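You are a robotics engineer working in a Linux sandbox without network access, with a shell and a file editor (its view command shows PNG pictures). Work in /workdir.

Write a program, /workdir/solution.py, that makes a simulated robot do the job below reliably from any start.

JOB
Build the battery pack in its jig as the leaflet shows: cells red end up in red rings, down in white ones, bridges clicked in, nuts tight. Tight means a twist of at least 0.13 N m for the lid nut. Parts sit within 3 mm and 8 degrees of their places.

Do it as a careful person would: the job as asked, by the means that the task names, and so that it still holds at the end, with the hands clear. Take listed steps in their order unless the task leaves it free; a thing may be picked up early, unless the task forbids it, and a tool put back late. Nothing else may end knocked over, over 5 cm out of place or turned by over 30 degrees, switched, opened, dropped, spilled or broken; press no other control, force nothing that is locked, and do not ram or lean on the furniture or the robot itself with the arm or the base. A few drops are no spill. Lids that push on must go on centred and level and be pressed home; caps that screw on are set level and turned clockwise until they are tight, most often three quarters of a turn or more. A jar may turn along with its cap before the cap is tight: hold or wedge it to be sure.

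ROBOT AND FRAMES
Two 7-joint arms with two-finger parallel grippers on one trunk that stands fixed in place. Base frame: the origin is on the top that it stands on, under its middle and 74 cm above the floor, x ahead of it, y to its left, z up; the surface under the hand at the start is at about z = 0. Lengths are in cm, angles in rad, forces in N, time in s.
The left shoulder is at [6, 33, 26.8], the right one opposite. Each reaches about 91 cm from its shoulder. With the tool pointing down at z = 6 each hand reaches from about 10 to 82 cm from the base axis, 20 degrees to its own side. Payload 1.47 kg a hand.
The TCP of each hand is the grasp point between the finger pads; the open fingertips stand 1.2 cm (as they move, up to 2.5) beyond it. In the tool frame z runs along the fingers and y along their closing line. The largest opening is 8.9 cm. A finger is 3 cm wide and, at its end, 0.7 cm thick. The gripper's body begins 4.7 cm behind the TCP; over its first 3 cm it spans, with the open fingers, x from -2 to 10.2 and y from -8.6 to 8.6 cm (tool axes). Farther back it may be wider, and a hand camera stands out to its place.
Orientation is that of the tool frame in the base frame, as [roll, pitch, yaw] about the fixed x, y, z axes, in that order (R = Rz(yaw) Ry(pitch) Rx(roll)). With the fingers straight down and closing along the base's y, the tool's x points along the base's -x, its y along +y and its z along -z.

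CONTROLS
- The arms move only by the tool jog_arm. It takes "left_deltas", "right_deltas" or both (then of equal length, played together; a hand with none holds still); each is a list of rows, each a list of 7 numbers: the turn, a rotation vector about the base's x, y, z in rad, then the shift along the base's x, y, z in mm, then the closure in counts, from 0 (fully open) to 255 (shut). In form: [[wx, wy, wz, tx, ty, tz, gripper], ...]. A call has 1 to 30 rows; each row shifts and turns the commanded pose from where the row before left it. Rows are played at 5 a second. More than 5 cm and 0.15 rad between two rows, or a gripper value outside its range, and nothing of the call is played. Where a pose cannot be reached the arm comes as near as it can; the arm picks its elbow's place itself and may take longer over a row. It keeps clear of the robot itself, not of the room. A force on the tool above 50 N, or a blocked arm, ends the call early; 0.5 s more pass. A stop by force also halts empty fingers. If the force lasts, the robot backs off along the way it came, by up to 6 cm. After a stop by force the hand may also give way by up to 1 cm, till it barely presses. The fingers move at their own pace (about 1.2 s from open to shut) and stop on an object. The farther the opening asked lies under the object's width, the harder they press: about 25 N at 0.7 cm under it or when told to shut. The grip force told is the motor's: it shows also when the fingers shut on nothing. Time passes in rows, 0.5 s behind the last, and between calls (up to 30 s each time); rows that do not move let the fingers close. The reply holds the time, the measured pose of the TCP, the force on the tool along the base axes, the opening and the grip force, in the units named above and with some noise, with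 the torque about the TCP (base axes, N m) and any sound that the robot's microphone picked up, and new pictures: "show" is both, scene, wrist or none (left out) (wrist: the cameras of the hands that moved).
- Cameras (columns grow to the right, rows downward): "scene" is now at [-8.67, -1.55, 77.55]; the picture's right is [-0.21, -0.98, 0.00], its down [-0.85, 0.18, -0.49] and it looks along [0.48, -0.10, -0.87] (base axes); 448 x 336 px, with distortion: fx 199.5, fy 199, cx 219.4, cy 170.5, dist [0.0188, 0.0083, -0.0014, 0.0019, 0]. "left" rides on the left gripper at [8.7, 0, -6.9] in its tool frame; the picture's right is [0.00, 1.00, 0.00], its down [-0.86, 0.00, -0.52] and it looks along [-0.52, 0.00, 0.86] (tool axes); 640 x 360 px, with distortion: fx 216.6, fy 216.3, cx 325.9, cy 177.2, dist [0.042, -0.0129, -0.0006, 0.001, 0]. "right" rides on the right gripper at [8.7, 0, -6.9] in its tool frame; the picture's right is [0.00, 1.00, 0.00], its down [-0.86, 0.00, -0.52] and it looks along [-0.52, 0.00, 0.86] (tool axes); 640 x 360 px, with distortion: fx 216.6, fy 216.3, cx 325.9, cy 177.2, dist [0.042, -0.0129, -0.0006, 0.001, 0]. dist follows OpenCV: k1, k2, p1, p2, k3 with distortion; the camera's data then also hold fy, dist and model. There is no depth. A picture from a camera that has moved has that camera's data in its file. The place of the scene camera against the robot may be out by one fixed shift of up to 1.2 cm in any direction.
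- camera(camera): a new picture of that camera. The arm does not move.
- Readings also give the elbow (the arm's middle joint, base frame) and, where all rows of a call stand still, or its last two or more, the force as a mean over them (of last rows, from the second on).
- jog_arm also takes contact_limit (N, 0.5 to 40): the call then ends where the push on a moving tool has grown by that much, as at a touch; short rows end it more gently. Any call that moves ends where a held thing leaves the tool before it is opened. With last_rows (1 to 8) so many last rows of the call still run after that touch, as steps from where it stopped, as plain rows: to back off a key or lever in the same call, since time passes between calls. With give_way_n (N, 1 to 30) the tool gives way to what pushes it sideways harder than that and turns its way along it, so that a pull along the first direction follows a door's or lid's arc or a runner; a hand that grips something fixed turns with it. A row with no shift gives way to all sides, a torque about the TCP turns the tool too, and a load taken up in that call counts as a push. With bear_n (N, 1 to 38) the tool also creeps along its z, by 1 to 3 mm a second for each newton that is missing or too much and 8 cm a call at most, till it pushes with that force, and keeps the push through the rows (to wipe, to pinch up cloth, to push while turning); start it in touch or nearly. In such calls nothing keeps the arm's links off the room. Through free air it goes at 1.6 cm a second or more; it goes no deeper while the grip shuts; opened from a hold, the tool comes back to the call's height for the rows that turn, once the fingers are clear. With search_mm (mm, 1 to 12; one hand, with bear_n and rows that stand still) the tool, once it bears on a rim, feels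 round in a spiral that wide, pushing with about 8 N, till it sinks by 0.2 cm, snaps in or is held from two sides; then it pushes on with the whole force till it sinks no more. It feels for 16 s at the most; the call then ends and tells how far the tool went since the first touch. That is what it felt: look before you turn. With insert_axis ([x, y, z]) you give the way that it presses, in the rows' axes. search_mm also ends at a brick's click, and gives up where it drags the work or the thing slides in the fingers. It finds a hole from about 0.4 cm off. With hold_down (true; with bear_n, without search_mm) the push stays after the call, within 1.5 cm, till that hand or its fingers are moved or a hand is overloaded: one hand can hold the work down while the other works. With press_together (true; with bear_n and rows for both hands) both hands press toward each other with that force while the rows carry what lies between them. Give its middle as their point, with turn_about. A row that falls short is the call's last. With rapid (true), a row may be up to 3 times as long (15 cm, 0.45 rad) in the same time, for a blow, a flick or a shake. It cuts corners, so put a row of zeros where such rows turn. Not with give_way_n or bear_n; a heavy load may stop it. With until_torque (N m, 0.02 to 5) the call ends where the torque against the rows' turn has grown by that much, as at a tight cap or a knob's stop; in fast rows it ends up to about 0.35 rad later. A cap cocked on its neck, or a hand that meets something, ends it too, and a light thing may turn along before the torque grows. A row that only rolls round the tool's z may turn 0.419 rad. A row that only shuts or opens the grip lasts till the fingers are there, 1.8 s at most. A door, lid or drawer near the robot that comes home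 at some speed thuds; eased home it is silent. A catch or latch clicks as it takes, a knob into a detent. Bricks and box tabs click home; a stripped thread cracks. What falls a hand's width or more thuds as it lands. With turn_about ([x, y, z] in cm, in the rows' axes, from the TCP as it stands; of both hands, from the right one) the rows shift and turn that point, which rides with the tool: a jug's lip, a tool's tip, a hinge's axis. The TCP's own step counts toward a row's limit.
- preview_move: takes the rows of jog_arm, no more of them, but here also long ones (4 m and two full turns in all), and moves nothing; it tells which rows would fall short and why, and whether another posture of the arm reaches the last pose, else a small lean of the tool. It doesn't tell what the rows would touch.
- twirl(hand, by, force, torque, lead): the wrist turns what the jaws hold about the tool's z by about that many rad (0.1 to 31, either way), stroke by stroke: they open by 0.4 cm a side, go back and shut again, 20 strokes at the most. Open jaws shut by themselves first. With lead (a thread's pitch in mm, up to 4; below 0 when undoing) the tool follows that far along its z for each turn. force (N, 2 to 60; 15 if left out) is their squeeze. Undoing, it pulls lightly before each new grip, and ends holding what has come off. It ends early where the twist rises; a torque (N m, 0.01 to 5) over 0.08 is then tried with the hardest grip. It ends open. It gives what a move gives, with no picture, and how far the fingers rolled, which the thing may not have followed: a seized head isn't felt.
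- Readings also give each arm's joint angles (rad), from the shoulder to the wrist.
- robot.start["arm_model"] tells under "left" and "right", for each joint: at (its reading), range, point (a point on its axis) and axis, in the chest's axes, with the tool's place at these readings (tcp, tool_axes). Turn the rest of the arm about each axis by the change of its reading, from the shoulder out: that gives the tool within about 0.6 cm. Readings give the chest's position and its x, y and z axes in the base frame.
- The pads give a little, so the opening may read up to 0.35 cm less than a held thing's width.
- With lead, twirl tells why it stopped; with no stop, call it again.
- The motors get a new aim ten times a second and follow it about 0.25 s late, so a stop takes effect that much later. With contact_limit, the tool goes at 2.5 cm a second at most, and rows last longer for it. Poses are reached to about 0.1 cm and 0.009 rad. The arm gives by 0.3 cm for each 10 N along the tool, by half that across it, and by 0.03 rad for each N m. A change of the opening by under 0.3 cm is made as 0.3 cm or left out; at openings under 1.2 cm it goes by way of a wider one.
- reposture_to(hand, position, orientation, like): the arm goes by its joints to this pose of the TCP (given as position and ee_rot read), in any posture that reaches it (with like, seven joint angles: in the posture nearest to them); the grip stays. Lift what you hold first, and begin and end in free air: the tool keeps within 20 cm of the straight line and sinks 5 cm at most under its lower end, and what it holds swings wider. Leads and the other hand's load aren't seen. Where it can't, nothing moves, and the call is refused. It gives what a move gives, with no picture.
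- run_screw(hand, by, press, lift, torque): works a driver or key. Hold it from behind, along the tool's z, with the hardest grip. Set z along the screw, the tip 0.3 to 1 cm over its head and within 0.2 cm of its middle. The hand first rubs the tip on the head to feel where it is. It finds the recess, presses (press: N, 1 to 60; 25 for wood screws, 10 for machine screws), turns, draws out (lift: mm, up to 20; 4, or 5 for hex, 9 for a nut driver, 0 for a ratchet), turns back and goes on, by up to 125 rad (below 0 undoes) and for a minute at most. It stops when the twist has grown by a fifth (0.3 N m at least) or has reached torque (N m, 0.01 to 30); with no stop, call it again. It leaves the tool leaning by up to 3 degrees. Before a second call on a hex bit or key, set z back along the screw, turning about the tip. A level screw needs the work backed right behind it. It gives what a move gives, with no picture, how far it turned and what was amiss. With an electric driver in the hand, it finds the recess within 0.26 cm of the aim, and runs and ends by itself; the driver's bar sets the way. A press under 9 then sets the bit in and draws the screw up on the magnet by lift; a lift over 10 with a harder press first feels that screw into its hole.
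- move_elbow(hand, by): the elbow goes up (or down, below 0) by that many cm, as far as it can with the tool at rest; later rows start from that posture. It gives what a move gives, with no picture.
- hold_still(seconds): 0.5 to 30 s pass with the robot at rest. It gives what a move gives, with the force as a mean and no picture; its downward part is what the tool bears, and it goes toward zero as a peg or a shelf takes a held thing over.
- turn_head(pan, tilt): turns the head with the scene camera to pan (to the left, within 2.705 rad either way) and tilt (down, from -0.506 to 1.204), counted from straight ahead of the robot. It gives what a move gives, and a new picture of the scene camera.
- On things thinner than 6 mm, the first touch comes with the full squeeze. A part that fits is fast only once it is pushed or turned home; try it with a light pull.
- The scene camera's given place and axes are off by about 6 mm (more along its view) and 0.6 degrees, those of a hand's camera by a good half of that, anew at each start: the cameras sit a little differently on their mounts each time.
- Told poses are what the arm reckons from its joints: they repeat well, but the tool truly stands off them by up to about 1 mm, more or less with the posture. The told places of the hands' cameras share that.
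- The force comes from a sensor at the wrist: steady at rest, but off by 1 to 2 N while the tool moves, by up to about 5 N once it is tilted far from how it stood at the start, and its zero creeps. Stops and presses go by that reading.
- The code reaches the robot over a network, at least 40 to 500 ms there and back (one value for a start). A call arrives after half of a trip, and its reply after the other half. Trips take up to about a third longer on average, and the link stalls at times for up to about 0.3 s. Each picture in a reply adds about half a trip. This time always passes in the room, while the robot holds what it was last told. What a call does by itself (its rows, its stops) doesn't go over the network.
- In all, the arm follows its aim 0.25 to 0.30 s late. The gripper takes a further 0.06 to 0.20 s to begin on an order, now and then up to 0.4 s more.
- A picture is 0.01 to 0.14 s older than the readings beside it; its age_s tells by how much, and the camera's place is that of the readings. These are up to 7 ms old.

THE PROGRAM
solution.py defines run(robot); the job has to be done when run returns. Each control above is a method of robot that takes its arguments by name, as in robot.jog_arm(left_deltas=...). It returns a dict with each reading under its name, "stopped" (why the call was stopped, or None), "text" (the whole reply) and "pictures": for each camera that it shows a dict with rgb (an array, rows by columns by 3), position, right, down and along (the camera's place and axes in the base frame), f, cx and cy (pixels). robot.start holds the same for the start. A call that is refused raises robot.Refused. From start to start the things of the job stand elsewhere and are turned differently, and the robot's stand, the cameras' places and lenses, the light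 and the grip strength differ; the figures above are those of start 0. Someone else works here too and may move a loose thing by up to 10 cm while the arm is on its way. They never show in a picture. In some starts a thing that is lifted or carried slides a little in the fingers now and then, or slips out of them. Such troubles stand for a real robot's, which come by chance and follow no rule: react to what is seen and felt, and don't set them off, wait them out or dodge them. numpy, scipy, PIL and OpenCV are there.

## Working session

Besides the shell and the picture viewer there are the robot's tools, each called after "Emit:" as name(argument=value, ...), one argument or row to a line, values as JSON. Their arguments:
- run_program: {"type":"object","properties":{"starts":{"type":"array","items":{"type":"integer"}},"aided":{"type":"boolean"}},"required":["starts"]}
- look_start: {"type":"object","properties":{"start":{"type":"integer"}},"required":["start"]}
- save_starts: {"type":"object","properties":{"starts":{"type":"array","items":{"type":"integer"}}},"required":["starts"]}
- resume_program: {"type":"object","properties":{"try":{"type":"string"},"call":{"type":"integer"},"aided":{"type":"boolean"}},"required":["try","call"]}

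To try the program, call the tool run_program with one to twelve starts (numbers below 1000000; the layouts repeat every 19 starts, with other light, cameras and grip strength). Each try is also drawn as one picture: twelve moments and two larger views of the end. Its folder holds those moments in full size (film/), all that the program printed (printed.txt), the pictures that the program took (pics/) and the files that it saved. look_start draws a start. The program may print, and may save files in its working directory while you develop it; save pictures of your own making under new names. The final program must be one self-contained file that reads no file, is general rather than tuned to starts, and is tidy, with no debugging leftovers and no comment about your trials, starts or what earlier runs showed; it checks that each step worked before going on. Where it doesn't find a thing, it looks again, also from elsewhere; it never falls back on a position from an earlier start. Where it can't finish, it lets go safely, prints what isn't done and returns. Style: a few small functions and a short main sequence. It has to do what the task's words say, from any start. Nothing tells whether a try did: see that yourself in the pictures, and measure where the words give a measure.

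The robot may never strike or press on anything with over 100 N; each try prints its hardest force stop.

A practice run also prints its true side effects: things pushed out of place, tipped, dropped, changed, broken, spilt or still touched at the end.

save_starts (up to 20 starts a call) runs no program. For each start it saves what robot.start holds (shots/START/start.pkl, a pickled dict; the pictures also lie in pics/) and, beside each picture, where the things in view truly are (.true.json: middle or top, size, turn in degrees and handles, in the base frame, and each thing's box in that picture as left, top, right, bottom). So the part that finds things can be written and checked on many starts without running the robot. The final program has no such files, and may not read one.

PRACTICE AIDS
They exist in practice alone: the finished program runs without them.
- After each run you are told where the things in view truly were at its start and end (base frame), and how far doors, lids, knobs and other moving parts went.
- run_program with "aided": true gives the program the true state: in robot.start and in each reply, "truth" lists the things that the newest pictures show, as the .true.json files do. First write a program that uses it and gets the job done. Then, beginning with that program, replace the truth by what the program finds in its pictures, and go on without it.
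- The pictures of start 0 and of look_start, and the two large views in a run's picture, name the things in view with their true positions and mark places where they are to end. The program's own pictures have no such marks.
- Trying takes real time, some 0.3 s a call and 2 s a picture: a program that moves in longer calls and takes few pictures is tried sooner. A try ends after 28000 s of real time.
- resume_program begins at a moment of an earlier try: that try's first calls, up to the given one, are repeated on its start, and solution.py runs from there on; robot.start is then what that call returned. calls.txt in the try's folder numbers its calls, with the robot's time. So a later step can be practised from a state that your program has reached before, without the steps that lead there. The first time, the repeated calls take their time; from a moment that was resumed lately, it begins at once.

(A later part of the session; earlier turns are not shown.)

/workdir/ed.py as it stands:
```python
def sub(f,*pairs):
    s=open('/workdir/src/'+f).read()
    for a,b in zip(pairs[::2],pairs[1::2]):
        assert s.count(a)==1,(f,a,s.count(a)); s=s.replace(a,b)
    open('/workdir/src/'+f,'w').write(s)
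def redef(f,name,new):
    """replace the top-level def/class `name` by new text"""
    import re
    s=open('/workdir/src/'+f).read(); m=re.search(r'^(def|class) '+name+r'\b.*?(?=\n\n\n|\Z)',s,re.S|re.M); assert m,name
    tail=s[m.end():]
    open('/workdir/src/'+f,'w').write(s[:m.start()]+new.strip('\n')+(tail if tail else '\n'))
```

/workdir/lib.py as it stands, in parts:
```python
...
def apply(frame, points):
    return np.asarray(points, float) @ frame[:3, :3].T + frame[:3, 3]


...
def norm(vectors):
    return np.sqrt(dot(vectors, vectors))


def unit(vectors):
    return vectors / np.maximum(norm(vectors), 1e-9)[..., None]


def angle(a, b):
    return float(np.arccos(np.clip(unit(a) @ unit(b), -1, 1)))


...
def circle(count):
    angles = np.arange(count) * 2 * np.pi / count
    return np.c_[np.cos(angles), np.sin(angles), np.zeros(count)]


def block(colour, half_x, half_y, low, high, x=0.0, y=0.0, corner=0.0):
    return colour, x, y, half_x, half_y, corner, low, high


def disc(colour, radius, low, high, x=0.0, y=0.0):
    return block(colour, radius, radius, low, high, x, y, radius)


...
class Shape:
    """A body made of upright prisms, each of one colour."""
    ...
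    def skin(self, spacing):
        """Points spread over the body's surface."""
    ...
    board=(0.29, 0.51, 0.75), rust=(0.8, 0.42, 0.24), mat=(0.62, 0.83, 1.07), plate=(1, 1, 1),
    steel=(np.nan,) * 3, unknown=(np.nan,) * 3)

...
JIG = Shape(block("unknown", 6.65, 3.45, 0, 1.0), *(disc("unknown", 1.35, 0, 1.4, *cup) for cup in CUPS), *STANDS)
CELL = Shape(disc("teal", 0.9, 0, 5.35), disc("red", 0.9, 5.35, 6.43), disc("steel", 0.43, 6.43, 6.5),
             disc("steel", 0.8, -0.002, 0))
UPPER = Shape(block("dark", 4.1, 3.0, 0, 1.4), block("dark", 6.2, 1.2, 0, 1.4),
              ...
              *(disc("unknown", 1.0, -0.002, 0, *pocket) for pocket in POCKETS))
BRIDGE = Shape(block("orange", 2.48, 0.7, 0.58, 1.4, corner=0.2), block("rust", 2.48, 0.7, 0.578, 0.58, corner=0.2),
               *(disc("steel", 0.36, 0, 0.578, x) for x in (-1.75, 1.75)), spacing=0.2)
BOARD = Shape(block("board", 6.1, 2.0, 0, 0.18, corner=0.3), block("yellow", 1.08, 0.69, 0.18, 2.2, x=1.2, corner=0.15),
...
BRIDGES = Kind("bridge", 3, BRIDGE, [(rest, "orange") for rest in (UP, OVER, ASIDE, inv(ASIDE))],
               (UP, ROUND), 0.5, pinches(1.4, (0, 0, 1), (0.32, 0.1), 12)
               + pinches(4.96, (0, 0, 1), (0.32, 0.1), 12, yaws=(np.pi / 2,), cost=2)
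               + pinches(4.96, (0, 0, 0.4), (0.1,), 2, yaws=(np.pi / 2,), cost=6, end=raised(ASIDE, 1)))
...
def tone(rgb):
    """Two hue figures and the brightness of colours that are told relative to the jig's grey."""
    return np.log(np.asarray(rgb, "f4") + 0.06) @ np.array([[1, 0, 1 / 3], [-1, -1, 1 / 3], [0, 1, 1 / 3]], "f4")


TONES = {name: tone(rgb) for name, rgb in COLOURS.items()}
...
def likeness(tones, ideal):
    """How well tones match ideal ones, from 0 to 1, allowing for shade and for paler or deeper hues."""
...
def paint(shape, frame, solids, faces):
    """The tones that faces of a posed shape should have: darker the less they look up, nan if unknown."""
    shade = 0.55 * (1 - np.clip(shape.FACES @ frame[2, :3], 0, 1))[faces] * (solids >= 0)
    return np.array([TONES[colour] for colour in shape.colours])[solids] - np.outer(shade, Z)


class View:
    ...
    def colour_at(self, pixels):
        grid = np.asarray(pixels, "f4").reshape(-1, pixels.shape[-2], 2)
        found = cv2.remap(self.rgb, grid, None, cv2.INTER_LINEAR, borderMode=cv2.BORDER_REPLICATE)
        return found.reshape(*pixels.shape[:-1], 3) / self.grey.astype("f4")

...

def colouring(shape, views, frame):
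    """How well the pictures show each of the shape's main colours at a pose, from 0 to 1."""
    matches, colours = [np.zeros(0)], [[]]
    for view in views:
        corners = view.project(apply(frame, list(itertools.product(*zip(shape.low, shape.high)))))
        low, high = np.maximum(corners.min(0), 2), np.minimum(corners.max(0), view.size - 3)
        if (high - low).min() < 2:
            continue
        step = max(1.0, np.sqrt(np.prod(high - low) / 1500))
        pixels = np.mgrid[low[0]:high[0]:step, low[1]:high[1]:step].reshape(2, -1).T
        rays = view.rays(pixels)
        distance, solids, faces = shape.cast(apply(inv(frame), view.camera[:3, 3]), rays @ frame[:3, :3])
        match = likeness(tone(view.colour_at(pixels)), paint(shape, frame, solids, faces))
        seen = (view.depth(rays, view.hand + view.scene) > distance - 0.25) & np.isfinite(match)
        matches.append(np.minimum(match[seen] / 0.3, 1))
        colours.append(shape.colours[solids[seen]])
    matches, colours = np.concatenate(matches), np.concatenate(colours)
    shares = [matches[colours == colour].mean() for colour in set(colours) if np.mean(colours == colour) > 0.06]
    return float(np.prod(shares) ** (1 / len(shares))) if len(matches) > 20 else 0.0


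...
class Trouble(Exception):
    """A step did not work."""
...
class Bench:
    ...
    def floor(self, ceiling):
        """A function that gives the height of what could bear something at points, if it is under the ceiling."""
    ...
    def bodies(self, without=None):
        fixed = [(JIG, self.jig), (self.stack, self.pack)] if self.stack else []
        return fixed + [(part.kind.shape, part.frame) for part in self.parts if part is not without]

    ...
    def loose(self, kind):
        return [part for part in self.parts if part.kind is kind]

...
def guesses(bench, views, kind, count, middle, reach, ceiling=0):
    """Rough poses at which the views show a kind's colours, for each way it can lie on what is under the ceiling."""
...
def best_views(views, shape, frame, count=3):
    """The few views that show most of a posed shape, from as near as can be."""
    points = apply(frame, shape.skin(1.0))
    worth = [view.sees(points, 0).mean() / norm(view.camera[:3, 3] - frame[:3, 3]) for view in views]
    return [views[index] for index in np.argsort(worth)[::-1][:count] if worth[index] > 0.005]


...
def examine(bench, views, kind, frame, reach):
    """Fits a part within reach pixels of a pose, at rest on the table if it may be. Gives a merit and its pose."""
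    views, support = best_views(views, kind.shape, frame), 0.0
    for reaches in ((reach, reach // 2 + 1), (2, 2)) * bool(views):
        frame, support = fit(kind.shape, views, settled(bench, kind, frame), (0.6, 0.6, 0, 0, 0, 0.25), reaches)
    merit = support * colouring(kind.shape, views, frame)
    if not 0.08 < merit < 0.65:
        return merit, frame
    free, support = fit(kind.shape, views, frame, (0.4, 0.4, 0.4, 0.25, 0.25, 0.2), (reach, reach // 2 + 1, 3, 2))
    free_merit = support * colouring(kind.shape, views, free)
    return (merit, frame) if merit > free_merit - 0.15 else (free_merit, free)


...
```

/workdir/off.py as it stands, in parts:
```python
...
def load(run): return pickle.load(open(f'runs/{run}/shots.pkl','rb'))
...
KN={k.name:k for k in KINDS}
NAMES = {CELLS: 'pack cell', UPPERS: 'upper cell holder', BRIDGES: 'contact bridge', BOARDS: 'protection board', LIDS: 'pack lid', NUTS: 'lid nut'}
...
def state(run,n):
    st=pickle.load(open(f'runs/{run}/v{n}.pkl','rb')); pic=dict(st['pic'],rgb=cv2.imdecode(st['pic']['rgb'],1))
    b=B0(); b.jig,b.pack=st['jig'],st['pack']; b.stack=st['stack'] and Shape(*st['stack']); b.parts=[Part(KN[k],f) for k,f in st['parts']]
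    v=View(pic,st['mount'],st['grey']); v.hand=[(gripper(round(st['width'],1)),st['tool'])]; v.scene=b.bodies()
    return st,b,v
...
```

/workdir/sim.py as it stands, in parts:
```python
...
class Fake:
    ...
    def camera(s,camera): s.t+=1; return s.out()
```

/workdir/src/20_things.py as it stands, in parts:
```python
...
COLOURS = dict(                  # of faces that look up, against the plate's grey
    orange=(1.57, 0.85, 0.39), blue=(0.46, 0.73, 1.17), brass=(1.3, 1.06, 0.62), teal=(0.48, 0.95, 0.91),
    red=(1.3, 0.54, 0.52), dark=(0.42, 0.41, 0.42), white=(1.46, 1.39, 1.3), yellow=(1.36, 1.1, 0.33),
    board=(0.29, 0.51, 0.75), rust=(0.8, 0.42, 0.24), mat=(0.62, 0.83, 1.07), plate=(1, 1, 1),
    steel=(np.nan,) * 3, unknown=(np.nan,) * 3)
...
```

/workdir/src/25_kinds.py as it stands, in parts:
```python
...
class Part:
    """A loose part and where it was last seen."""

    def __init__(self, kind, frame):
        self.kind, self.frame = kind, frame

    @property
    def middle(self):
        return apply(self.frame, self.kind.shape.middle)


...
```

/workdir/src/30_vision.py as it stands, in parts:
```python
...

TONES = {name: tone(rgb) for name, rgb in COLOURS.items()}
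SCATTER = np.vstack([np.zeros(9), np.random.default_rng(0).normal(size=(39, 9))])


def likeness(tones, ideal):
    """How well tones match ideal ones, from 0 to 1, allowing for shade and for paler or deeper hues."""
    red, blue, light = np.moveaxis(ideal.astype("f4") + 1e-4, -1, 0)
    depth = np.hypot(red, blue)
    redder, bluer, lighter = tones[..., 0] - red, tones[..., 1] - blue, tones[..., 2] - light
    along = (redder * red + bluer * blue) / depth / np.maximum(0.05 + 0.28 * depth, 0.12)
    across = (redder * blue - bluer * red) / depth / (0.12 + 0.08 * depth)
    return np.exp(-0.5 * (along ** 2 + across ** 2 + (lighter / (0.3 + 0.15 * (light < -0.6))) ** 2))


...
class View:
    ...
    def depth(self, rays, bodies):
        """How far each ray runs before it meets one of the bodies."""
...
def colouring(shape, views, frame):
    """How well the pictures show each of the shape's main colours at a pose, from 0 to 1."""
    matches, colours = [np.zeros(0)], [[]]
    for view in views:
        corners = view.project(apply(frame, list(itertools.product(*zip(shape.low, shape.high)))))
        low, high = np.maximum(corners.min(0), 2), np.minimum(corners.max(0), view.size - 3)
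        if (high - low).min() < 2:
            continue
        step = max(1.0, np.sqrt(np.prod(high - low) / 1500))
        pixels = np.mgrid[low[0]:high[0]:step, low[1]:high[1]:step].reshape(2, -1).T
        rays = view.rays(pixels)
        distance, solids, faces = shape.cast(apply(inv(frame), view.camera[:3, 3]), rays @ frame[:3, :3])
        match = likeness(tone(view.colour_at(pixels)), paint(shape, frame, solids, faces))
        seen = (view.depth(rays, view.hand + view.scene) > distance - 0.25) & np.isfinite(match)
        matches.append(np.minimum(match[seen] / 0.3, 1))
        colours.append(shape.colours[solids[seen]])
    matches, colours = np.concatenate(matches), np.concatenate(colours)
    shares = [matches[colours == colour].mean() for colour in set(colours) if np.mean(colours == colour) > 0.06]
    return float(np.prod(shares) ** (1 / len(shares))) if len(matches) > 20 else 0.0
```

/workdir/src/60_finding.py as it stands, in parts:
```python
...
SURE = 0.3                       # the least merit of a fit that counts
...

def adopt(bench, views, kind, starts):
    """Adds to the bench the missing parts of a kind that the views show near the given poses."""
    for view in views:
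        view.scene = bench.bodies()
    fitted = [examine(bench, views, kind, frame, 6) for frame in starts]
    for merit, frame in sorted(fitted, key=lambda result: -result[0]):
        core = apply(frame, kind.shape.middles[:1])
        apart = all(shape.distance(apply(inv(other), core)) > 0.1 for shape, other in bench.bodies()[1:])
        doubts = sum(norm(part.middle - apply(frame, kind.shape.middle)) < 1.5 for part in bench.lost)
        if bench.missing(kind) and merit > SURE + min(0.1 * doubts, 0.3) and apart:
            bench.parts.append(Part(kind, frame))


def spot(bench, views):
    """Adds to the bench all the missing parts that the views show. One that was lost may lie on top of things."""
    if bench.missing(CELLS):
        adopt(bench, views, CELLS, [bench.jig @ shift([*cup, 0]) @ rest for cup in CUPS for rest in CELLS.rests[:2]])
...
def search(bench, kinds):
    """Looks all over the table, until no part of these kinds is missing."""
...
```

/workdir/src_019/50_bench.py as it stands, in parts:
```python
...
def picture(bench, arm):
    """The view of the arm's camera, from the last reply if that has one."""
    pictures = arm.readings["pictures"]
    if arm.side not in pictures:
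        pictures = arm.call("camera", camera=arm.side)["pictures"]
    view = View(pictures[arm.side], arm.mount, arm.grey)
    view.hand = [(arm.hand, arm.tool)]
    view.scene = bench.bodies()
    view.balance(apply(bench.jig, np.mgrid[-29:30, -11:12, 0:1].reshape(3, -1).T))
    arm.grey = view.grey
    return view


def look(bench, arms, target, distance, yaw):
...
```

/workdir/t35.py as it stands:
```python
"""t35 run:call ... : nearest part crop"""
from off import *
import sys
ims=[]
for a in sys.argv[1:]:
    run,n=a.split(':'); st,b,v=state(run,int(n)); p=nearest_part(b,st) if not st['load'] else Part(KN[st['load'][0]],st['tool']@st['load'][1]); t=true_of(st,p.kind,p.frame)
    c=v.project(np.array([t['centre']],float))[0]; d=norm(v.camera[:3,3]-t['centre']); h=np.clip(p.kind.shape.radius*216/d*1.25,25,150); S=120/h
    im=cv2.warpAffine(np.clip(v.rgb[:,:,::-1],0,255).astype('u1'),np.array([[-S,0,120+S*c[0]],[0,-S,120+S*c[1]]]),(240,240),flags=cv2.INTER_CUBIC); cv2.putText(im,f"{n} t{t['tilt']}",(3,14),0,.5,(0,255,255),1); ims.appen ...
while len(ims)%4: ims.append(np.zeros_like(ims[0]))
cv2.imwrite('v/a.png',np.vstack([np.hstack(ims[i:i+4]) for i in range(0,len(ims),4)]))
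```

View /workdir/v/a.png

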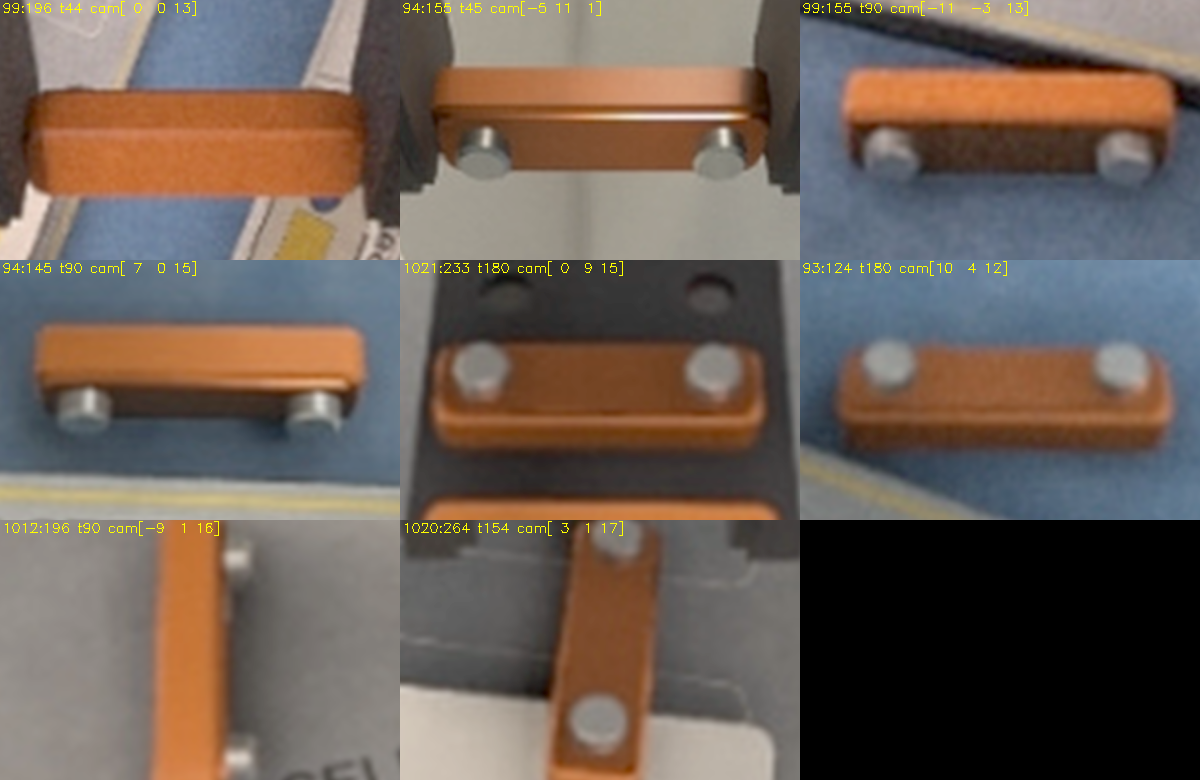

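```bash
cd /workdir && cat > /tmp/e.py <<'EOF'
from ed import *
sub('20_things.py','''block("rust", 2.48, 0.7, 0.578, 0.58, corner=0.2),
               *(disc("steel", 0.36, 0, 0.578, x) for x in (-1.75, 1.75)), spacing=0.2)''','''block("rust", 2.38, 0.6, 0.4, 0.58, corner=0.3),
               *(disc("pin", 0.38, 0, 0.4, x) for x in (-1.75, 1.75)), spacing=0.2)''',
'steel=(np.nan,) * 3, unknown','pin=(np.nan,) * 3, unknown',
'''disc("steel", 0.43, 6.43, 6.5),
             disc("steel", 0.8''','''disc("unknown", 0.43, 6.43, 6.5),
             disc("unknown", 0.8''')
sub('60_finding.py','''    if not 0.08 < merit < 0.65:
        return merit, frame
''','''    under = bench.floor(frame[2, 3] + 2)(apply(frame, kind.shape.skin(0.3))[:, None] + circle(6) * 0.4)
    if merit < 0.08 or np.ptp(under) < 0.1:
        return merit, frame
''','return (merit, frame) if merit > free_merit - 0.15 else','return (merit, frame) if merit > free_merit - 0.1 else')
sub('30_vision.py','''        pixels = np.mgrid[low[0]:high[0]:step, low[1]:high[1]:step].reshape(2, -1).T
        rays = view.rays(pixels)
''','''        grid = np.mgrid[low[0]:high[0]:step, low[1]:high[1]:step].T
        rays, rgb = view.rays(grid.reshape(-1, 2)), view.colour_at(grid)
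''','''        match = likeness(tone(view.colour_at(pixels)), paint(shape, frame, solids, faces))
''','''        span = int(0.55 * view.focal[0] / step / norm(view.camera[:3, 3] - frame[:3, 3])) * 2 + 3
        glints = cv2.morphologyEx(rgb.min(2), cv2.MORPH_TOPHAT, np.ones((span, span))).ravel()
        match = likeness(tone(rgb).reshape(-1, 3), paint(shape, frame, solids, faces))
        match = np.where(shape.colours[solids] == "pin", glints * GL, match)
''','def colouring(','GL = 2.0\ndef colouring(')
EOF
PYTHONPATH=. python3 /tmp/e.py && ./build.sh && cat > t41.py <<'EOF'
from off import *
import lib,sys
mode,multi,lib.GL=sys.argv[1],int(sys.argv[2]),float(sys.argv[3])
if mode=='unk': lib.TONES['rust']=lib.TONES['unknown']
if mode=='mid': lib.TONES['rust']=tone((0.85,0.47,0.25))
if mode.startswith('copper'):
    lib.TONES['rust']=TONES['orange']*[.85,.85,1]+[0,0,-.3]
    _l=lib.likeness
    def lk(tones,ideal):
        cu=(abs(ideal[...,0]-lib.TONES['rust'][0])<1e-5); 
        if not cu.any(): return _l(tones,ideal)
        return np.max([_l(tones,ideal+cu[...,None]*np.array(d)) for d in ([0,0,0],[0,0,.5],[-.1,.1,-.5])],0)
    lib.likeness=lk
away={'75:133','1013:172','1013:173','1021:175','1021:260','1021:261','1021:270','93:141','99:189'}
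bad=0; M=[]; E=[]; side={}
for run,n,tt,p,prev in pickle.load(open('inst.pkl','rb')):
    st,b,v=state(run,n); kind=BRIDGES; part=min(b.loose(kind),key=lambda q:norm(q.middle-p)); b.parts.remove(part); v.scene=b.bodies(); name=f'{run[9:]}:{n}'
    key=(run,*np.round(p))
    if key not in side: side[key]=unit((p-v.camera[:3,3])[:2])*(-1 if name in away else 1) if name not in ('1012:196','1021:270') else None
    V=[]
    if multi:
        for m in prev[-12:]:
            _,b2,v2=state(run,m); b2.parts=[q for q in b2.parts if norm(q.middle-p)>1]; v2.scene=b2.bodies(); V.append(v2)
        V=best_views(V,kind.shape,part.frame,multi)
    R=[]
    for s in guesses(b,[v],kind,1,p*[1,1,0],(5,5),p[2]):
        m,f=examine(b,[v]+V,kind,s,8); t=np.degrees(angle(f[:3,2],Z))
        ok=abs(t-tt)<32 and (abs(tt-90)>30 or side[key] is None or f[:2,2]@side[key]>0)
        R.append((m,ok,t,colouring(kind.shape,[v],f),norm(apply(f,kind.shape.middle)-p)))
    good=max([r for r in R if r[1]],default=(0,0,0,0,0)); wrong=max([r for r in R if not r[1]],default=(0,0,0,0,0)); bad+=wrong[0]>=good[0]; M.append(good[0]-wrong[0]); E.append((good[0],abs(good[2]-tt),good[4]))
    if good[0]-wrong[0]<0.05 or abs(good[2]-tt)>12: print(name,'t',tt,f'good {good[0]:.2f} t{good[2]:.0f} c{good[3]:.2f} d{good[4]:.2f} | wrong {wrong[0]:.2f} t{wrong[2]:.0f} c{wrong[3]:.2f}')
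print(sys.argv[1:],'bad',bad,'margins',np.percentile(M,[5,15,50]),'merit',np.percentile(np.array(E)[:,0],[5,50]),'tilt err',np.percentile(np.array(E)[:,1],[75,90]),'d',np.percentile(np.array(E)[:,2],[50,90]))
EOF
export OMP_NUM_THREADS=1; time ( (for m in "rust 0 2" "unk 0 2"; do python3 t41.py $m; done > /tmp/a.txt &  for m in "copper 0 2" "rust 0 nan"; do python3 t41.py $m; done > /tmp/b.txt; wait) ); cat /tmp/a.txt /tmp/b.txt
```

```text
61:141 t 41 good 0.58 t23 c0.88 d0.41 | wrong 0.44 t77 c0.91
61:145 t 41 good 0.64 t22 c0.89 d0.44 | wrong 0.21 t161 c0.52
61:147 t 41 good 0.73 t14 c0.91 d0.38 | wrong 0.48 t76 c0.96
74:120 t 180 good 0.46 t180 c0.79 d0.22 | wrong 0.46 t8 c0.58
80:153 t 41 good 0.51 t65 c0.75 d0.32 | wrong 0.46 t137 c0.93
80:154 t 41 good 0.52 t70 c0.91 d0.21 | wrong 0.55 t73 c0.89
1008:207 t 180 good 0.49 t180 c0.86 d0.21 | wrong 0.49 t0 c0.66
1021:192 t 180 good 0.44 t180 c0.85 d0.04 | wrong 0.43 t0 c0.72
1021:260 t 90 good 0.53 t90 c0.97 d0.02 | wrong 0.52 t90 c0.81
1021:270 t 90 good 0.31 t90 c0.59 d0.58 | wrong 0.64 t90 c0.89
1021:288 t 180 good 0.34 t180 c0.76 d0.09 | wrong 0.37 t0 c0.75
1021:312 t 180 good 0.33 t180 c0.61 d0.06 | wrong 0.36 t0 c0.60
93:124 t 180 good 0.46 t180 c0.84 d0.09 | wrong 0.42 t12 c0.59
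93:141 t 90 good 0.47 t90 c0.92 d0.14 | wrong 0.44 t90 c0.74
99:110 t 41 good 0.72 t19 c0.95 d0.29 | wrong 0.29 t161 c0.56
['rust', '0', '2'] bad 4 margins [-0.002  0.076  0.3  ] merit [0.421 0.611] tilt err [0.    6.488] d [0.14  0.292]
61:141 t 41 good 0.61 t70 c0.92 d0.11 | wrong 0.12 t162 c0.39
61:143 t 41 good 0.79 t53 c0.95 d0.14 | wrong 0.21 t164 c0.39
61:145 t 41 good 0.76 t54 c0.93 d0.08 | wrong 0.14 t164 c0.30
61:147 t 41 good 0.73 t14 c0.91 d0.38 | wrong 0.45 t91 c0.63
80:153 t 41 good 0.51 t65 c0.75 d0.32 | wrong 0.52 t137 c0.83
80:154 t 41 good 0.41 t14 c0.85 d0.17 | wrong 0.68 t84 c0.92
1008:207 t 180 good 0.49 t180 c0.82 d0.21 | wrong 0.49 t0 c0.66
1021:192 t 180 good 0.44 t180 c0.82 d0.04 | wrong 0.43 t0 c0.72
1021:270 t 90 good 0.30 t90 c0.45 d0.60 | wrong 0.77 t90 c0.90
99:110 t 41 good 0.72 t19 c0.95 d0.29 | wrong 0.27 t81 c0.61
1013:147 t 0 good 0.74 t0 c0.90 d0.06 | wrong 0.72 t90 c0.96
['unk', '0', '2'] bad 4 margins [0.004 0.161 0.274] merit [0.433 0.683] tilt err [0.    8.633] d [0.134 0.244]
61:143 t 41 good 0.65 t13 c0.90 d0.36 | wrong 0.36 t90 c0.69
61:145 t 41 good 0.64 t22 c0.89 d0.44 | wrong 0.22 t161 c0.54
61:147 t 41 good 0.73 t14 c0.91 d0.38 | wrong 0.49 t75 c0.97
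74:120 t 180 good 0.49 t180 c0.80 d0.23 | wrong 0.45 t8 c0.58
80:153 t 41 good 0.51 t65 c0.75 d0.32 | wrong 0.48 t137 c0.92
80:154 t 41 good 0.41 t14 c0.85 d0.17 | wrong 0.55 t73 c0.89
1008:207 t 180 good 0.49 t180 c0.86 d0.21 | wrong 0.49 t0 c0.66
1021:192 t 180 good 0.45 t180 c0.86 d0.04 | wrong 0.43 t0 c0.72
1021:260 t 90 good 0.52 t90 c0.97 d0.02 | wrong 0.51 t90 c0.79
1021:261 t 90 good 0.55 t90 c0.94 d0.01 | wrong 0.51 t90 c0.77
1021:270 t 90 good 0.30 t90 c0.59 d0.58 | wrong 0.65 t90 c0.89
1021:288 t 180 good 0.42 t180 c0.86 d0.05 | wrong 0.37 t0 c0.75
93:141 t 90 good 0.48 t90 c0.93 d0.15 | wrong 0.44 t90 c0.75
99:110 t 41 good 0.72 t19 c0.95 d0.29 | wrong 0.31 t161 c0.58
['copper', '0', '2'] bad 2 margins [0.015 0.066 0.307] merit [0.42  0.609] tilt err [0.    7.601] d [0.141 0.294]
61:141 t 41 good 0.58 t23 c0.88 d0.41 | wrong 0.44 t77 c0.91
61:145 t 41 good 0.64 t22 c0.89 d0.44 | wrong 0.35 t161 c0.86
61:147 t 41 good 0.73 t14 c0.91 d0.38 | wrong 0.48 t76 c0.96
74:120 t 180 good 0.42 t180 c0.72 d0.22 | wrong 0.46 t8 c0.58
75:133 t 90 good 0.43 t90 c0.92 d0.03 | wrong 0.44 t90 c0.70
75:139 t 90 good 0.40 t90 c0.89 d0.19 | wrong 0.42 t90 c0.74
80:153 t 41 good 0.51 t65 c0.75 d0.32 | wrong 0.48 t137 c0.96
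80:154 t 41 good 0.55 t70 c0.96 d0.21 | wrong 0.65 t132 c0.96
1008:207 t 180 good 0.47 t180 c0.82 d0.21 | wrong 0.49 t0 c0.66
1013:173 t 90 good 0.61 t90 c0.97 d0.09 | wrong 0.62 t90 c0.96
1021:175 t 90 good 0.55 t90 c0.77 d0.04 | wrong 0.51 t90 c0.92
1021:192 t 180 good 0.44 t180 c0.85 d0.04 | wrong 0.43 t0 c0.72
1021:260 t 90 good 0.47 t90 c0.87 d0.02 | wrong 0.56 t90 c0.88
1021:261 t 90 good 0.56 t90 c0.93 d0.01 | wrong 0.60 t90 c0.92
1021:270 t 90 good 0.48 t90 c0.92 d0.58 | wrong 0.64 t90 c0.89
1021:288 t 180 good 0.32 t180 c0.71 d0.09 | wrong 0.37 t0 c0.75
1021:312 t 180 good 0.27 t180 c0.49 d0.06 | wrong 0.36 t0 c0.60
93:124 t 180 good 0.43 t180 c0.78 d0.09 | wrong 0.42 t12 c0.59
93:141 t 90 good 0.47 t90 c0.92 d0.14 | wrong 0.52 t90 c0.89
99:110 t 41 good 0.72 t19 c0.95 d0.29 | wrong 0.48 t161 c0.92
99:154 t 90 good 0.45 t90 c0.77 d0.18 | wrong 0.43 t95 c0.88
99:189 t 90 good 0.51 t90 c0.86 d0.14 | wrong 0.55 t90 c0.89
['rust', '0', 'nan'] bad 13 margins [-0.061 -0.004  0.257] merit [0.398 0.601] tilt err [0.    6.488] d [0.14  0.292]
real	2m37.350s
user	4m50.891s
sys	0m3.310s
```

```bash
cd /workdir && cat > /tmp/e.py <<'EOF'
from ed import *
sub('20_things.py','''BRIDGE = Shape(block("orange", 2.48, 0.7, 0.58, 1.4, corner=0.2), block("rust", 2.38, 0.6, 0.4, 0.58, corner=0.3),
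''','''BRIDGE = Shape(block("orange", 2.48, 0.7, 0.58, 1.4, corner=0.2), block("copper", 2.48, 0.7, 0.578, 0.58, corner=0.2),
               block("copper", 2.38, 0.6, 0.4, 0.578, corner=0.3),
''','rust=(0.8, 0.42, 0.24)','copper=(0.8, 0.42, 0.24)')
sub('30_vision.py','''TONES = {name: tone(rgb) for name, rgb in COLOURS.items()}
''','''TONES = {name: tone(rgb) for name, rgb in COLOURS.items()}
TONES["copper"][2] = np.nan      # it shines, so it may be of any brightness
''','''    redder, bluer, lighter = tones[..., 0] - red, tones[..., 1] - blue, tones[..., 2] - light
''','''    redder, bluer, lighter = tones[..., 0] - red, tones[..., 1] - blue, np.nan_to_num(tones[..., 2] - light)
''')
EOF
PYTHONPATH=. python3 /tmp/e.py && ./build.sh && sed -i "s/if mode=='unk': lib.TONES\['rust'\]/if mode=='unk': lib.TONES['copper']/" t41.py
export OMP_NUM_THREADS=1; time ( (for m in "x 0 2" "unk 0 2"; do python3 t41.py $m; done > /tmp/a.txt &  for m in "x 2 2"; do python3 t41.py $m; done > /tmp/b.txt; wait) ); cat /tmp/a.txt /tmp/b.txt
```

```text
61:141 t 41 good 0.57 t23 c0.88 d0.41 | wrong 0.40 t90 c0.76
61:143 t 41 good 0.65 t13 c0.90 d0.36 | wrong 0.42 t91 c0.72
61:145 t 41 good 0.64 t22 c0.89 d0.44 | wrong 0.43 t77 c0.96
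61:147 t 41 good 0.73 t14 c0.91 d0.38 | wrong 0.53 t76 c0.97
75:139 t 90 good 0.41 t90 c0.88 d0.19 | wrong 0.41 t90 c0.71
80:153 t 41 good 0.51 t65 c0.75 d0.32 | wrong 0.62 t137 c0.95
80:154 t 41 good 0.51 t69 c0.92 d0.21 | wrong 0.60 t132 c0.88
1021:260 t 90 good 0.52 t90 c0.97 d0.02 | wrong 0.51 t90 c0.83
1021:270 t 90 good 0.28 t90 c0.60 d0.73 | wrong 0.66 t90 c0.89
93:141 t 90 good 0.48 t90 c0.93 d0.16 | wrong 0.48 t90 c0.76
99:110 t 41 good 0.72 t19 c0.95 d0.29 | wrong 0.42 t107 c0.74
['x', '0', '2'] bad 5 margins [-0.     0.094  0.314] merit [0.454 0.657] tilt err [0.    8.995] d [0.145 0.316]
61:141 t 41 good 0.61 t71 c0.91 d0.15 | wrong 0.22 t161 c0.41
61:143 t 41 good 0.80 t53 c0.95 d0.14 | wrong 0.23 t166 c0.44
61:145 t 41 good 0.78 t55 c0.94 d0.06 | wrong 0.21 t163 c0.33
61:147 t 41 good 0.73 t14 c0.91 d0.38 | wrong 0.45 t91 c0.61
80:153 t 41 good 0.51 t65 c0.75 d0.32 | wrong 0.58 t137 c0.93
80:154 t 41 good 0.41 t14 c0.85 d0.17 | wrong 0.69 t83 c0.92
1020:265 t 154 good 0.67 t174 c0.97 d0.63 | wrong 0.21 t24 c0.28
1021:270 t 90 good 0.37 t90 c0.49 d0.66 | wrong 0.77 t90 c0.90
94:148 t 90 good 0.38 t90 c0.66 d0.10 | wrong 0.38 t90 c0.57
99:155 t 90 good 0.50 t90 c0.78 d0.32 | wrong 0.49 t150 c0.86
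1013:147 t 0 good 0.74 t0 c0.90 d0.06 | wrong 0.72 t90 c0.96
['unk', '0', '2'] bad 3 margins [0.006 0.144 0.276] merit [0.493 0.705] tilt err [0.    9.585] d [0.141 0.3  ]
80:153 t 41 good 0.51 t43 c0.79 d0.04 | wrong 0.46 t130 c0.93
80:154 t 41 good 0.49 t19 c0.88 d0.24 | wrong 0.35 t138 c0.80
1008:207 t 180 good 0.45 t180 c0.82 d0.21 | wrong 0.56 t3 c0.70
1013:172 t 90 good 0.42 t90 c0.91 d0.03 | wrong 0.48 t15 c0.59
1013:173 t 90 good 0.47 t90 c0.97 d0.05 | wrong 0.53 t15 c0.71
1021:270 t 90 good 0.28 t90 c0.60 d0.73 | wrong 0.66 t90 c0.89
99:110 t 41 good 0.56 t19 c0.95 d0.28 | wrong 0.40 t138 c0.67
1008:188 t 0 good 0.45 t0 c0.68 d0.10 | wrong 0.40 t90 c0.51
['x', '2', '2'] bad 4 margins [0.032 0.127 0.264] merit [0.408 0.577] tilt err [0.   3.65] d [0.138 0.248]
real	2m47.227s
user	4m50.982s
sys	0m2.393s
```

```bash
cd /workdir && cat > /tmp/e.py <<'EOF'
from ed import *
sub('20_things.py',' copper=(0.8, 0.42, 0.24),','','''    pin=(np.nan,) * 3, unknown=(np.nan,) * 3)''','''    **dict.fromkeys(("copper", "steel", "unknown"), (np.nan,) * 3))''','disc("pin"','disc("steel"')
sub('30_vision.py','''TONES["copper"][2] = np.nan      # it shines, so it may be of any brightness
''','','np.nan_to_num(tones[..., 2] - light)','tones[..., 2] - light','GL = 2.0\n','','== "pin", glints * GL,','== "steel", 2 * glints,',
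'''at a pose, from 0 to 1."""''','''at a pose, from 0 to 1. Steel shows by its glint."""''')
sub('25_kinds.py','''    """A loose part and where it was last seen."""

    def __init__(self, kind, frame):
        self.kind, self.frame = kind, frame
''','''    """A loose part, where it was last seen and the views that were taken while it lay there."""

    def __init__(self, kind, frame, views=()):
        self.kind, self.frame, self.views = kind, frame, collections.deque(views, 16)
''')
sub('50_bench.py','''    arm.grey = view.grey
''','''    arm.grey = view.grey
    for part in bench.parts:
        part.views.append(view)
''')
sub('60_finding.py','bench.parts.append(Part(kind, frame))','bench.parts.append(Part(kind, frame, views))',
'''def adopt(''','''def relocate(bench, part):
    """The merit and the pose of a part in its newest view. A slant is hard to tell from that alone."""
    def best(views):
        fits = [examine(bench, views, kind, start, 8) for start in starts]
        return max((fits[0][0] + 0.05, fits[0][1]), *fits, key=lambda result: result[0])

    kind, newest = part.kind, [part.views[-1]]
    lowest = apply(part.frame, kind.shape.skin(1.0))[:, 2].min()
    starts = [part.frame, *guesses(bench, newest, kind, 1, part.middle, (5, 5), lowest + 0.6)]
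    merit, frame = best(newest)
    if 0.15 < abs(frame[2, 2]) < 0.99:
        starts.append(frame)
        return max((merit - 0.35, frame), best(list(part.views)), key=lambda result: result[0])
    return merit, frame


def adopt(''')
sub('80_handling.py','''    view.scene = bench.bodies()
    points = apply(old, kind.shape.skin(1.0))
    sights = points - view.camera[:3, 3]
    if np.mean(view.depth(unit(sights), view.scene) < norm(sights) - 1) < 0.6:
        merit, frame = examine(bench, [view], kind, old, 8)
        if merit < 0.65:
            starts = guesses(bench, [view], kind, 1, part.middle, (5, 5), points[:, 2].min() + 0.6)
            others = [examine(bench, [view], kind, start, 8) for start in starts]
            merit, frame = max([(merit + 0.08, frame), *others], key=lambda result: result[0])
        if merit < SURE + 0.08:
            raise Trouble(f"a {kind.name} is not where it was")
        part.frame = frame
''','''    for seen in part.views:
        seen.scene = bench.bodies()
    sights = apply(old, kind.shape.skin(1.0)) - view.camera[:3, 3]
    if np.mean(view.depth(unit(sights), view.scene) < norm(sights) - 1) < 0.6:
        merit, frame = relocate(bench, part)
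        if merit < SURE + 0.05:
            raise Trouble(f"a {kind.name} is not where it was")
        part.frame = frame
''')
EOF
PYTHONPATH=. python3 /tmp/e.py && ./build.sh && cat > t45.py <<'EOF'
"""t45 part/parts [kind..]: relocate() on all recorded close looks"""
from off import *
import sys,glob,re,time
k,K=map(int,sys.argv[1].split('/')); kinds=sys.argv[2:]
L=[o for o in pickle.load(open('looks.pkl','rb')) if not kinds or o[2] in kinds]
odd=[o for o in L if 5<o[4]<175 or o[2]!='cell' and o[4]>5]; L=(odd+[o for o in L if not any(o is q for q in odd)][::5])[k::K]
E=collections.defaultdict(list)
for run,n,kn,tf,tt,p in L:
    st,b,v=state(run,n); kind=KN[kn]
    if not b.loose(kind): continue
    part=min(b.loose(kind),key=lambda q:norm(q.middle-p)); b.parts.remove(part)
    have=sorted(m for m in (int(re.search(r'v(\d+)\.',f)[1]) for f in glob.glob(f'runs/{run}/v*.pkl')) if 5<m<n)[-15:]
    for m in have:
        s2,_,v2=state(run,m)
        if any(norm(np.array(t['centre'])-p)<.25 for t in s2['truth'] if t['name']==NAMES[kind]): part.views.append(v2)
    part.views.append(v)
    for w in part.views: w.scene=b.bodies()
    t0=time.time(); m,f=relocate(b,part); t=np.degrees(angle(f[:3,2],Z)); d=norm(apply(f,kind.shape.middle)-p); E[kn].append((m,abs(t-tt),d,time.time()-t0))
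    if m<.45 or abs(t-tt)>8 or d>.35: print(f'{run}:{n}',kn,'true',tt,'old',round(np.degrees(angle(part.frame[:3,2],Z))),'was',tf,f'now t{t:.0f} m{m:.2f} d{d:.2f} views',len(part.views))
for kn,e in E.items(): print(kn,len(e),'median',np.median(e,0),'90%',np.percentile(e,90,axis=0))
EOF
export OMP_NUM_THREADS=1; time ( (python3 t45.py 0/2 > /tmp/a.txt &  python3 t45.py 1/2 > /tmp/b.txt; wait) ); cat /tmp/a.txt /tmp/b.txt | sort
```

```text
015_start61:143 bridge true 41 old 17 was 26 now t47 m0.68 d0.39 views 16
015_start61:145 bridge true 41 old 26 was 16 now t38 m0.53 d0.49 views 16
015_start61:147 bridge true 41 old 16 was 13 now t38 m0.73 d0.43 views 16
015_start67:288 nut true 90 old 73 was 6 now t4 m0.39 d0.98 views 3
015_start72:188 nut true 37 old 13 was 5 now t5 m0.59 d0.10 views 16
015_start73:134 bridge true 90 old 90 was 75 now t81 m0.63 d0.37 views 16
015_start73:136 bridge true 90 old 75 was 76 now t80 m0.75 d0.20 views 16
018_start85:212 nut true 44 old 19 was 12 now t16 m0.60 d0.36 views 16
018_start85:213 nut true 44 old 12 was 0 now t4 m0.64 d0.47 views 16
018_start85:214 nut true 44 old 0 was 0 now t0 m0.55 d0.58 views 16
019_start1012:131 upper holder true 157 old 0 was 11 now t23 m0.45 d1.17 views 5
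019_start1012:132 upper holder true 157 old 11 was 22 now t23 m0.51 d1.16 views 6
019_start1012:171 upper holder true 158 old 22 was 21 now t15 m0.36 d0.52 views 7
019_start1020:264 bridge true 154 old 174 was 163 now t174 m0.69 d0.55 views 10
019_start1020:265 bridge true 154 old 163 was 163 now t174 m0.67 d0.65 views 11
019_start1020:40 cell true 14 old 10 was 8 now t8 m0.57 d1.20 views 7
019_start1020:41 cell true 14 old 8 was 174 now t7 m0.50 d1.26 views 8
019_start1020:42 cell true 14 old 174 was 180 now t180 m0.54 d0.96 views 9
019_start92:141 bridge true 90 old 67 was 81 now t81 m0.67 d0.24 views 16
019_start94:148 bridge true 90 old 62 was 92 now t90 m0.43 d0.10 views 16
019_start99:110 bridge true 41 old 17 was 15 now t18 m0.57 d0.30 views 16
019_start99:128 bridge true 14 old 18 was 24 now t14 m0.82 d0.49 views 16
board 13 median [0.803 0.    0.1   1.097] 90% [0.866 1.103 0.227 2.99 ]
board 9 median [0.707 0.    0.091 0.903] 90% [0.877 1.417 0.223 1.462]
bridge 34 median [0.692 0.    0.142 0.809] 90% [0.891 7.489 0.285 3.642]
bridge 45 median [0.751 0.    0.161 0.902] 90% [0.892 5.361 0.362 4.139]
cell 18 median [0.772 0.    0.117 0.891] 90% [0.833 0.    0.243 1.194]
cell 27 median [0.76 0.   0.11 0.92] 90% [0.822 0.    0.253 1.136]
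lid 1 median [0.861 0.    0.215 1.186] 90% [0.861 0.    0.215 1.186]
lid 2 median [0.881 0.    0.102 1.139] 90% [0.913 0.    0.139 1.4  ]
nut 11 median [0.883 0.    0.084 0.684] 90% [ 0.979 31.713  0.356  2.097]
nut 11 median [0.901 0.    0.111 0.692] 90% [ 0.955 39.613  0.47   2.102]
upper holder 5 median [0.888 0.076 0.167 0.899] 90% [ 0.932 80.69   0.763  3.755]
upper holder 5 median [0.902 0.697 0.112 0.846] 90% [  0.926 139.57    0.911   2.987]
real	3m13.491s
user	5m51.809s
sys	0m2.372s
```

```bash
cd /workdir && awk '{n=substr($2,2)+0} n>=211 && n<=245' runs/018_start85/log.txt | grep -v borne | cut -c1-170;  awk '{n=substr($2,2)+0} n>=187 && n<=205' runs/015_start72/log.txt | cut -c1-170; python3 t35.py 018_start85:212 018_start85:213 018_start85:214 015_start72:188 015_start67:288 019_start1020:40 019_start1020:42 019_start1012:131
```

```text
 593.0 #211 SEATED True 0.88 0.91 nut [28.38  0.59 11.45] t0 y-89.7 err [-0.12 -0.21 -0.15] t0 y53.0
 593.0 #211 plan None
 593.0 #211 plan left cost 3.8 g1.8 w2.18 lean 19,0 yaw -153,-150 from [40.6  -6.67  1.37]
 600.0 #212 refresh False [1.2  0.29] [0.26, 0.24, 0.44, 0.44] nut [41.41 -7.2   0.78] t12 y-4.2 err [ 0.21 -0.1  -0.22] t44 y5.0
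 600.0 #212 plan None
 600.0 #212 plan left cost 3.3 g1.5 w2.18 lean 12,0 yaw 176,180 from [41.41 -7.2   0.78]
 604.2 #213 refresh False [0.35 0.22] [0.32, 0.45, 0.47, 0.35] nut [41.57 -7.29  0.65] t0 y-2.7 err [ 0.37 -0.19 -0.35] t44 y5.0
 604.2 #213 plan None
 604.2 #213 plan left cost 3.2 g1.8 w2.18 lean 0,0 yaw -168,-150 from [41.57 -7.29  0.65]
 608.1 #214 refresh True [0.25 0.  ] [0.3, 0.38, 0.25, 0.31] nut [41.78 -7.16  0.65] t0 y-2.7 err [ 0.58 -0.06 -0.35] t44 y5.0
 615.0 #217 grip 2.24
 616.4 #218 set_down
 624.2 #220     left jog_arm {'contact_limit': 4} stopped in row 17 (left hand): the force on the tool changed by as muc [38.33 10.81  3.66] F [-0.3 -0.1  0.4] w 2.24
 627.4 #222 plan left cost 1.2 g0.0 w2.18 lean 0,0 yaw -150,-180 from [37.51 10.33  1.45]
 630.1 #223 refresh False [1.32 0.54] [0.37, 0.37, 0.36, 0.36] nut [36.37  9.66  1.45] t0 y-0.9 err [-0.03 -0.14 -0.05] t0 y29.0
 630.1 #223 plan left cost 1.2 g0.0 w2.18 lean 0,0 yaw -151,-180 from [36.37  9.66  1.45]
 633.0 #224 refresh True [0.01 0.  ] [0.36, 0.36, 0.92, 0.92] nut [36.36  9.66  1.45] t0 y-0.9 err [-0.04 -0.14 -0.05] t0 y29.0
 638.2 #226 grip 2.21
 642.9 #228 inspect [-0.01 -0.12  0.  ] [-0.02  0.27  0.  ] [0.67, 0.41, 0.07, 0.09] nut [ 28.49 -10.04  14.13] t0 y0.5 err [-0.11 -0.04 -0.07] t0 y0.0
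 645.9 #230 line_up pack [28.55 -4.54] -89.84 0.6 resid [-0.04 -0.03]
 649.3 #232     left jog_arm {'contact_limit': 3.0} stopped in row 8 (left hand): the force on the tool changed by as much [28.51 -9.71 14.28] F [-0.8  0.   0.3] w 2.21
 649.3 #232 lower 0.57
 651.1 #233 lead_in True 0.35 [-3.2  0.6  2.7]
 718.1 #238     left twirl {} None [28.34 -9.66 13.83] F [-0.2 -0.3 -0.3] w 3.28
 721.2 #240 SEATED True 0.87 0.93 nut [28.56 -9.76 11.45] t0 y-89.8 err [ 0.06 -0.06 -0.15] t0 y163.0
 721.2 #240 tighten
 721.2 #240 plan left cost 1.1 g0.0 w2.18 lean 0,0 yaw -120,-120 from [28.56 -9.76 11.45]
 655.5 #188 refresh True [0.12 0.14] [0.6, 0.62, 0.51, 0.46] nut [46.47 -9.53  0.93] t5 y3.8 err [0.07 0.07 0.03] t37 y64.0
 664.2 #193 grip 2.2
 665.7 #194 set_down
 672.8 #196     right jog_arm {'contact_limit': 4} stopped in row 15 (right hand): the force on the tool changed by as mu [42.69  5.5   4.24] F [-0.2  0.   0.4] w 2.2
 675.8 #198 regain
 675.8 #198 recover
 677.1 #199 plan right cost 1.3 g0.0 w2.2 lean 0,0 yaw 165,151 from [42.65  5.53  1.45]
 679.9 #200 refresh True [0.54 0.  ] [0.51, 0.46, 0.95, 0.94] nut [42.18  5.28  1.45] t0 y0.2 err [-0.02 -0.02 -0.05] t0 y72.0
 686.2 #203 grip 2.2
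 690.9 #205 inspect [-0.01  0.01 -0.  ] [ 0.    0.06 -0.  ] [0.72, 0.15, 0.1, 0.1] nut [ 33.61 -14.68  14.13] t0 y-29.3 err [ 0.01  0.02 -0.07] t1 y57.0
```

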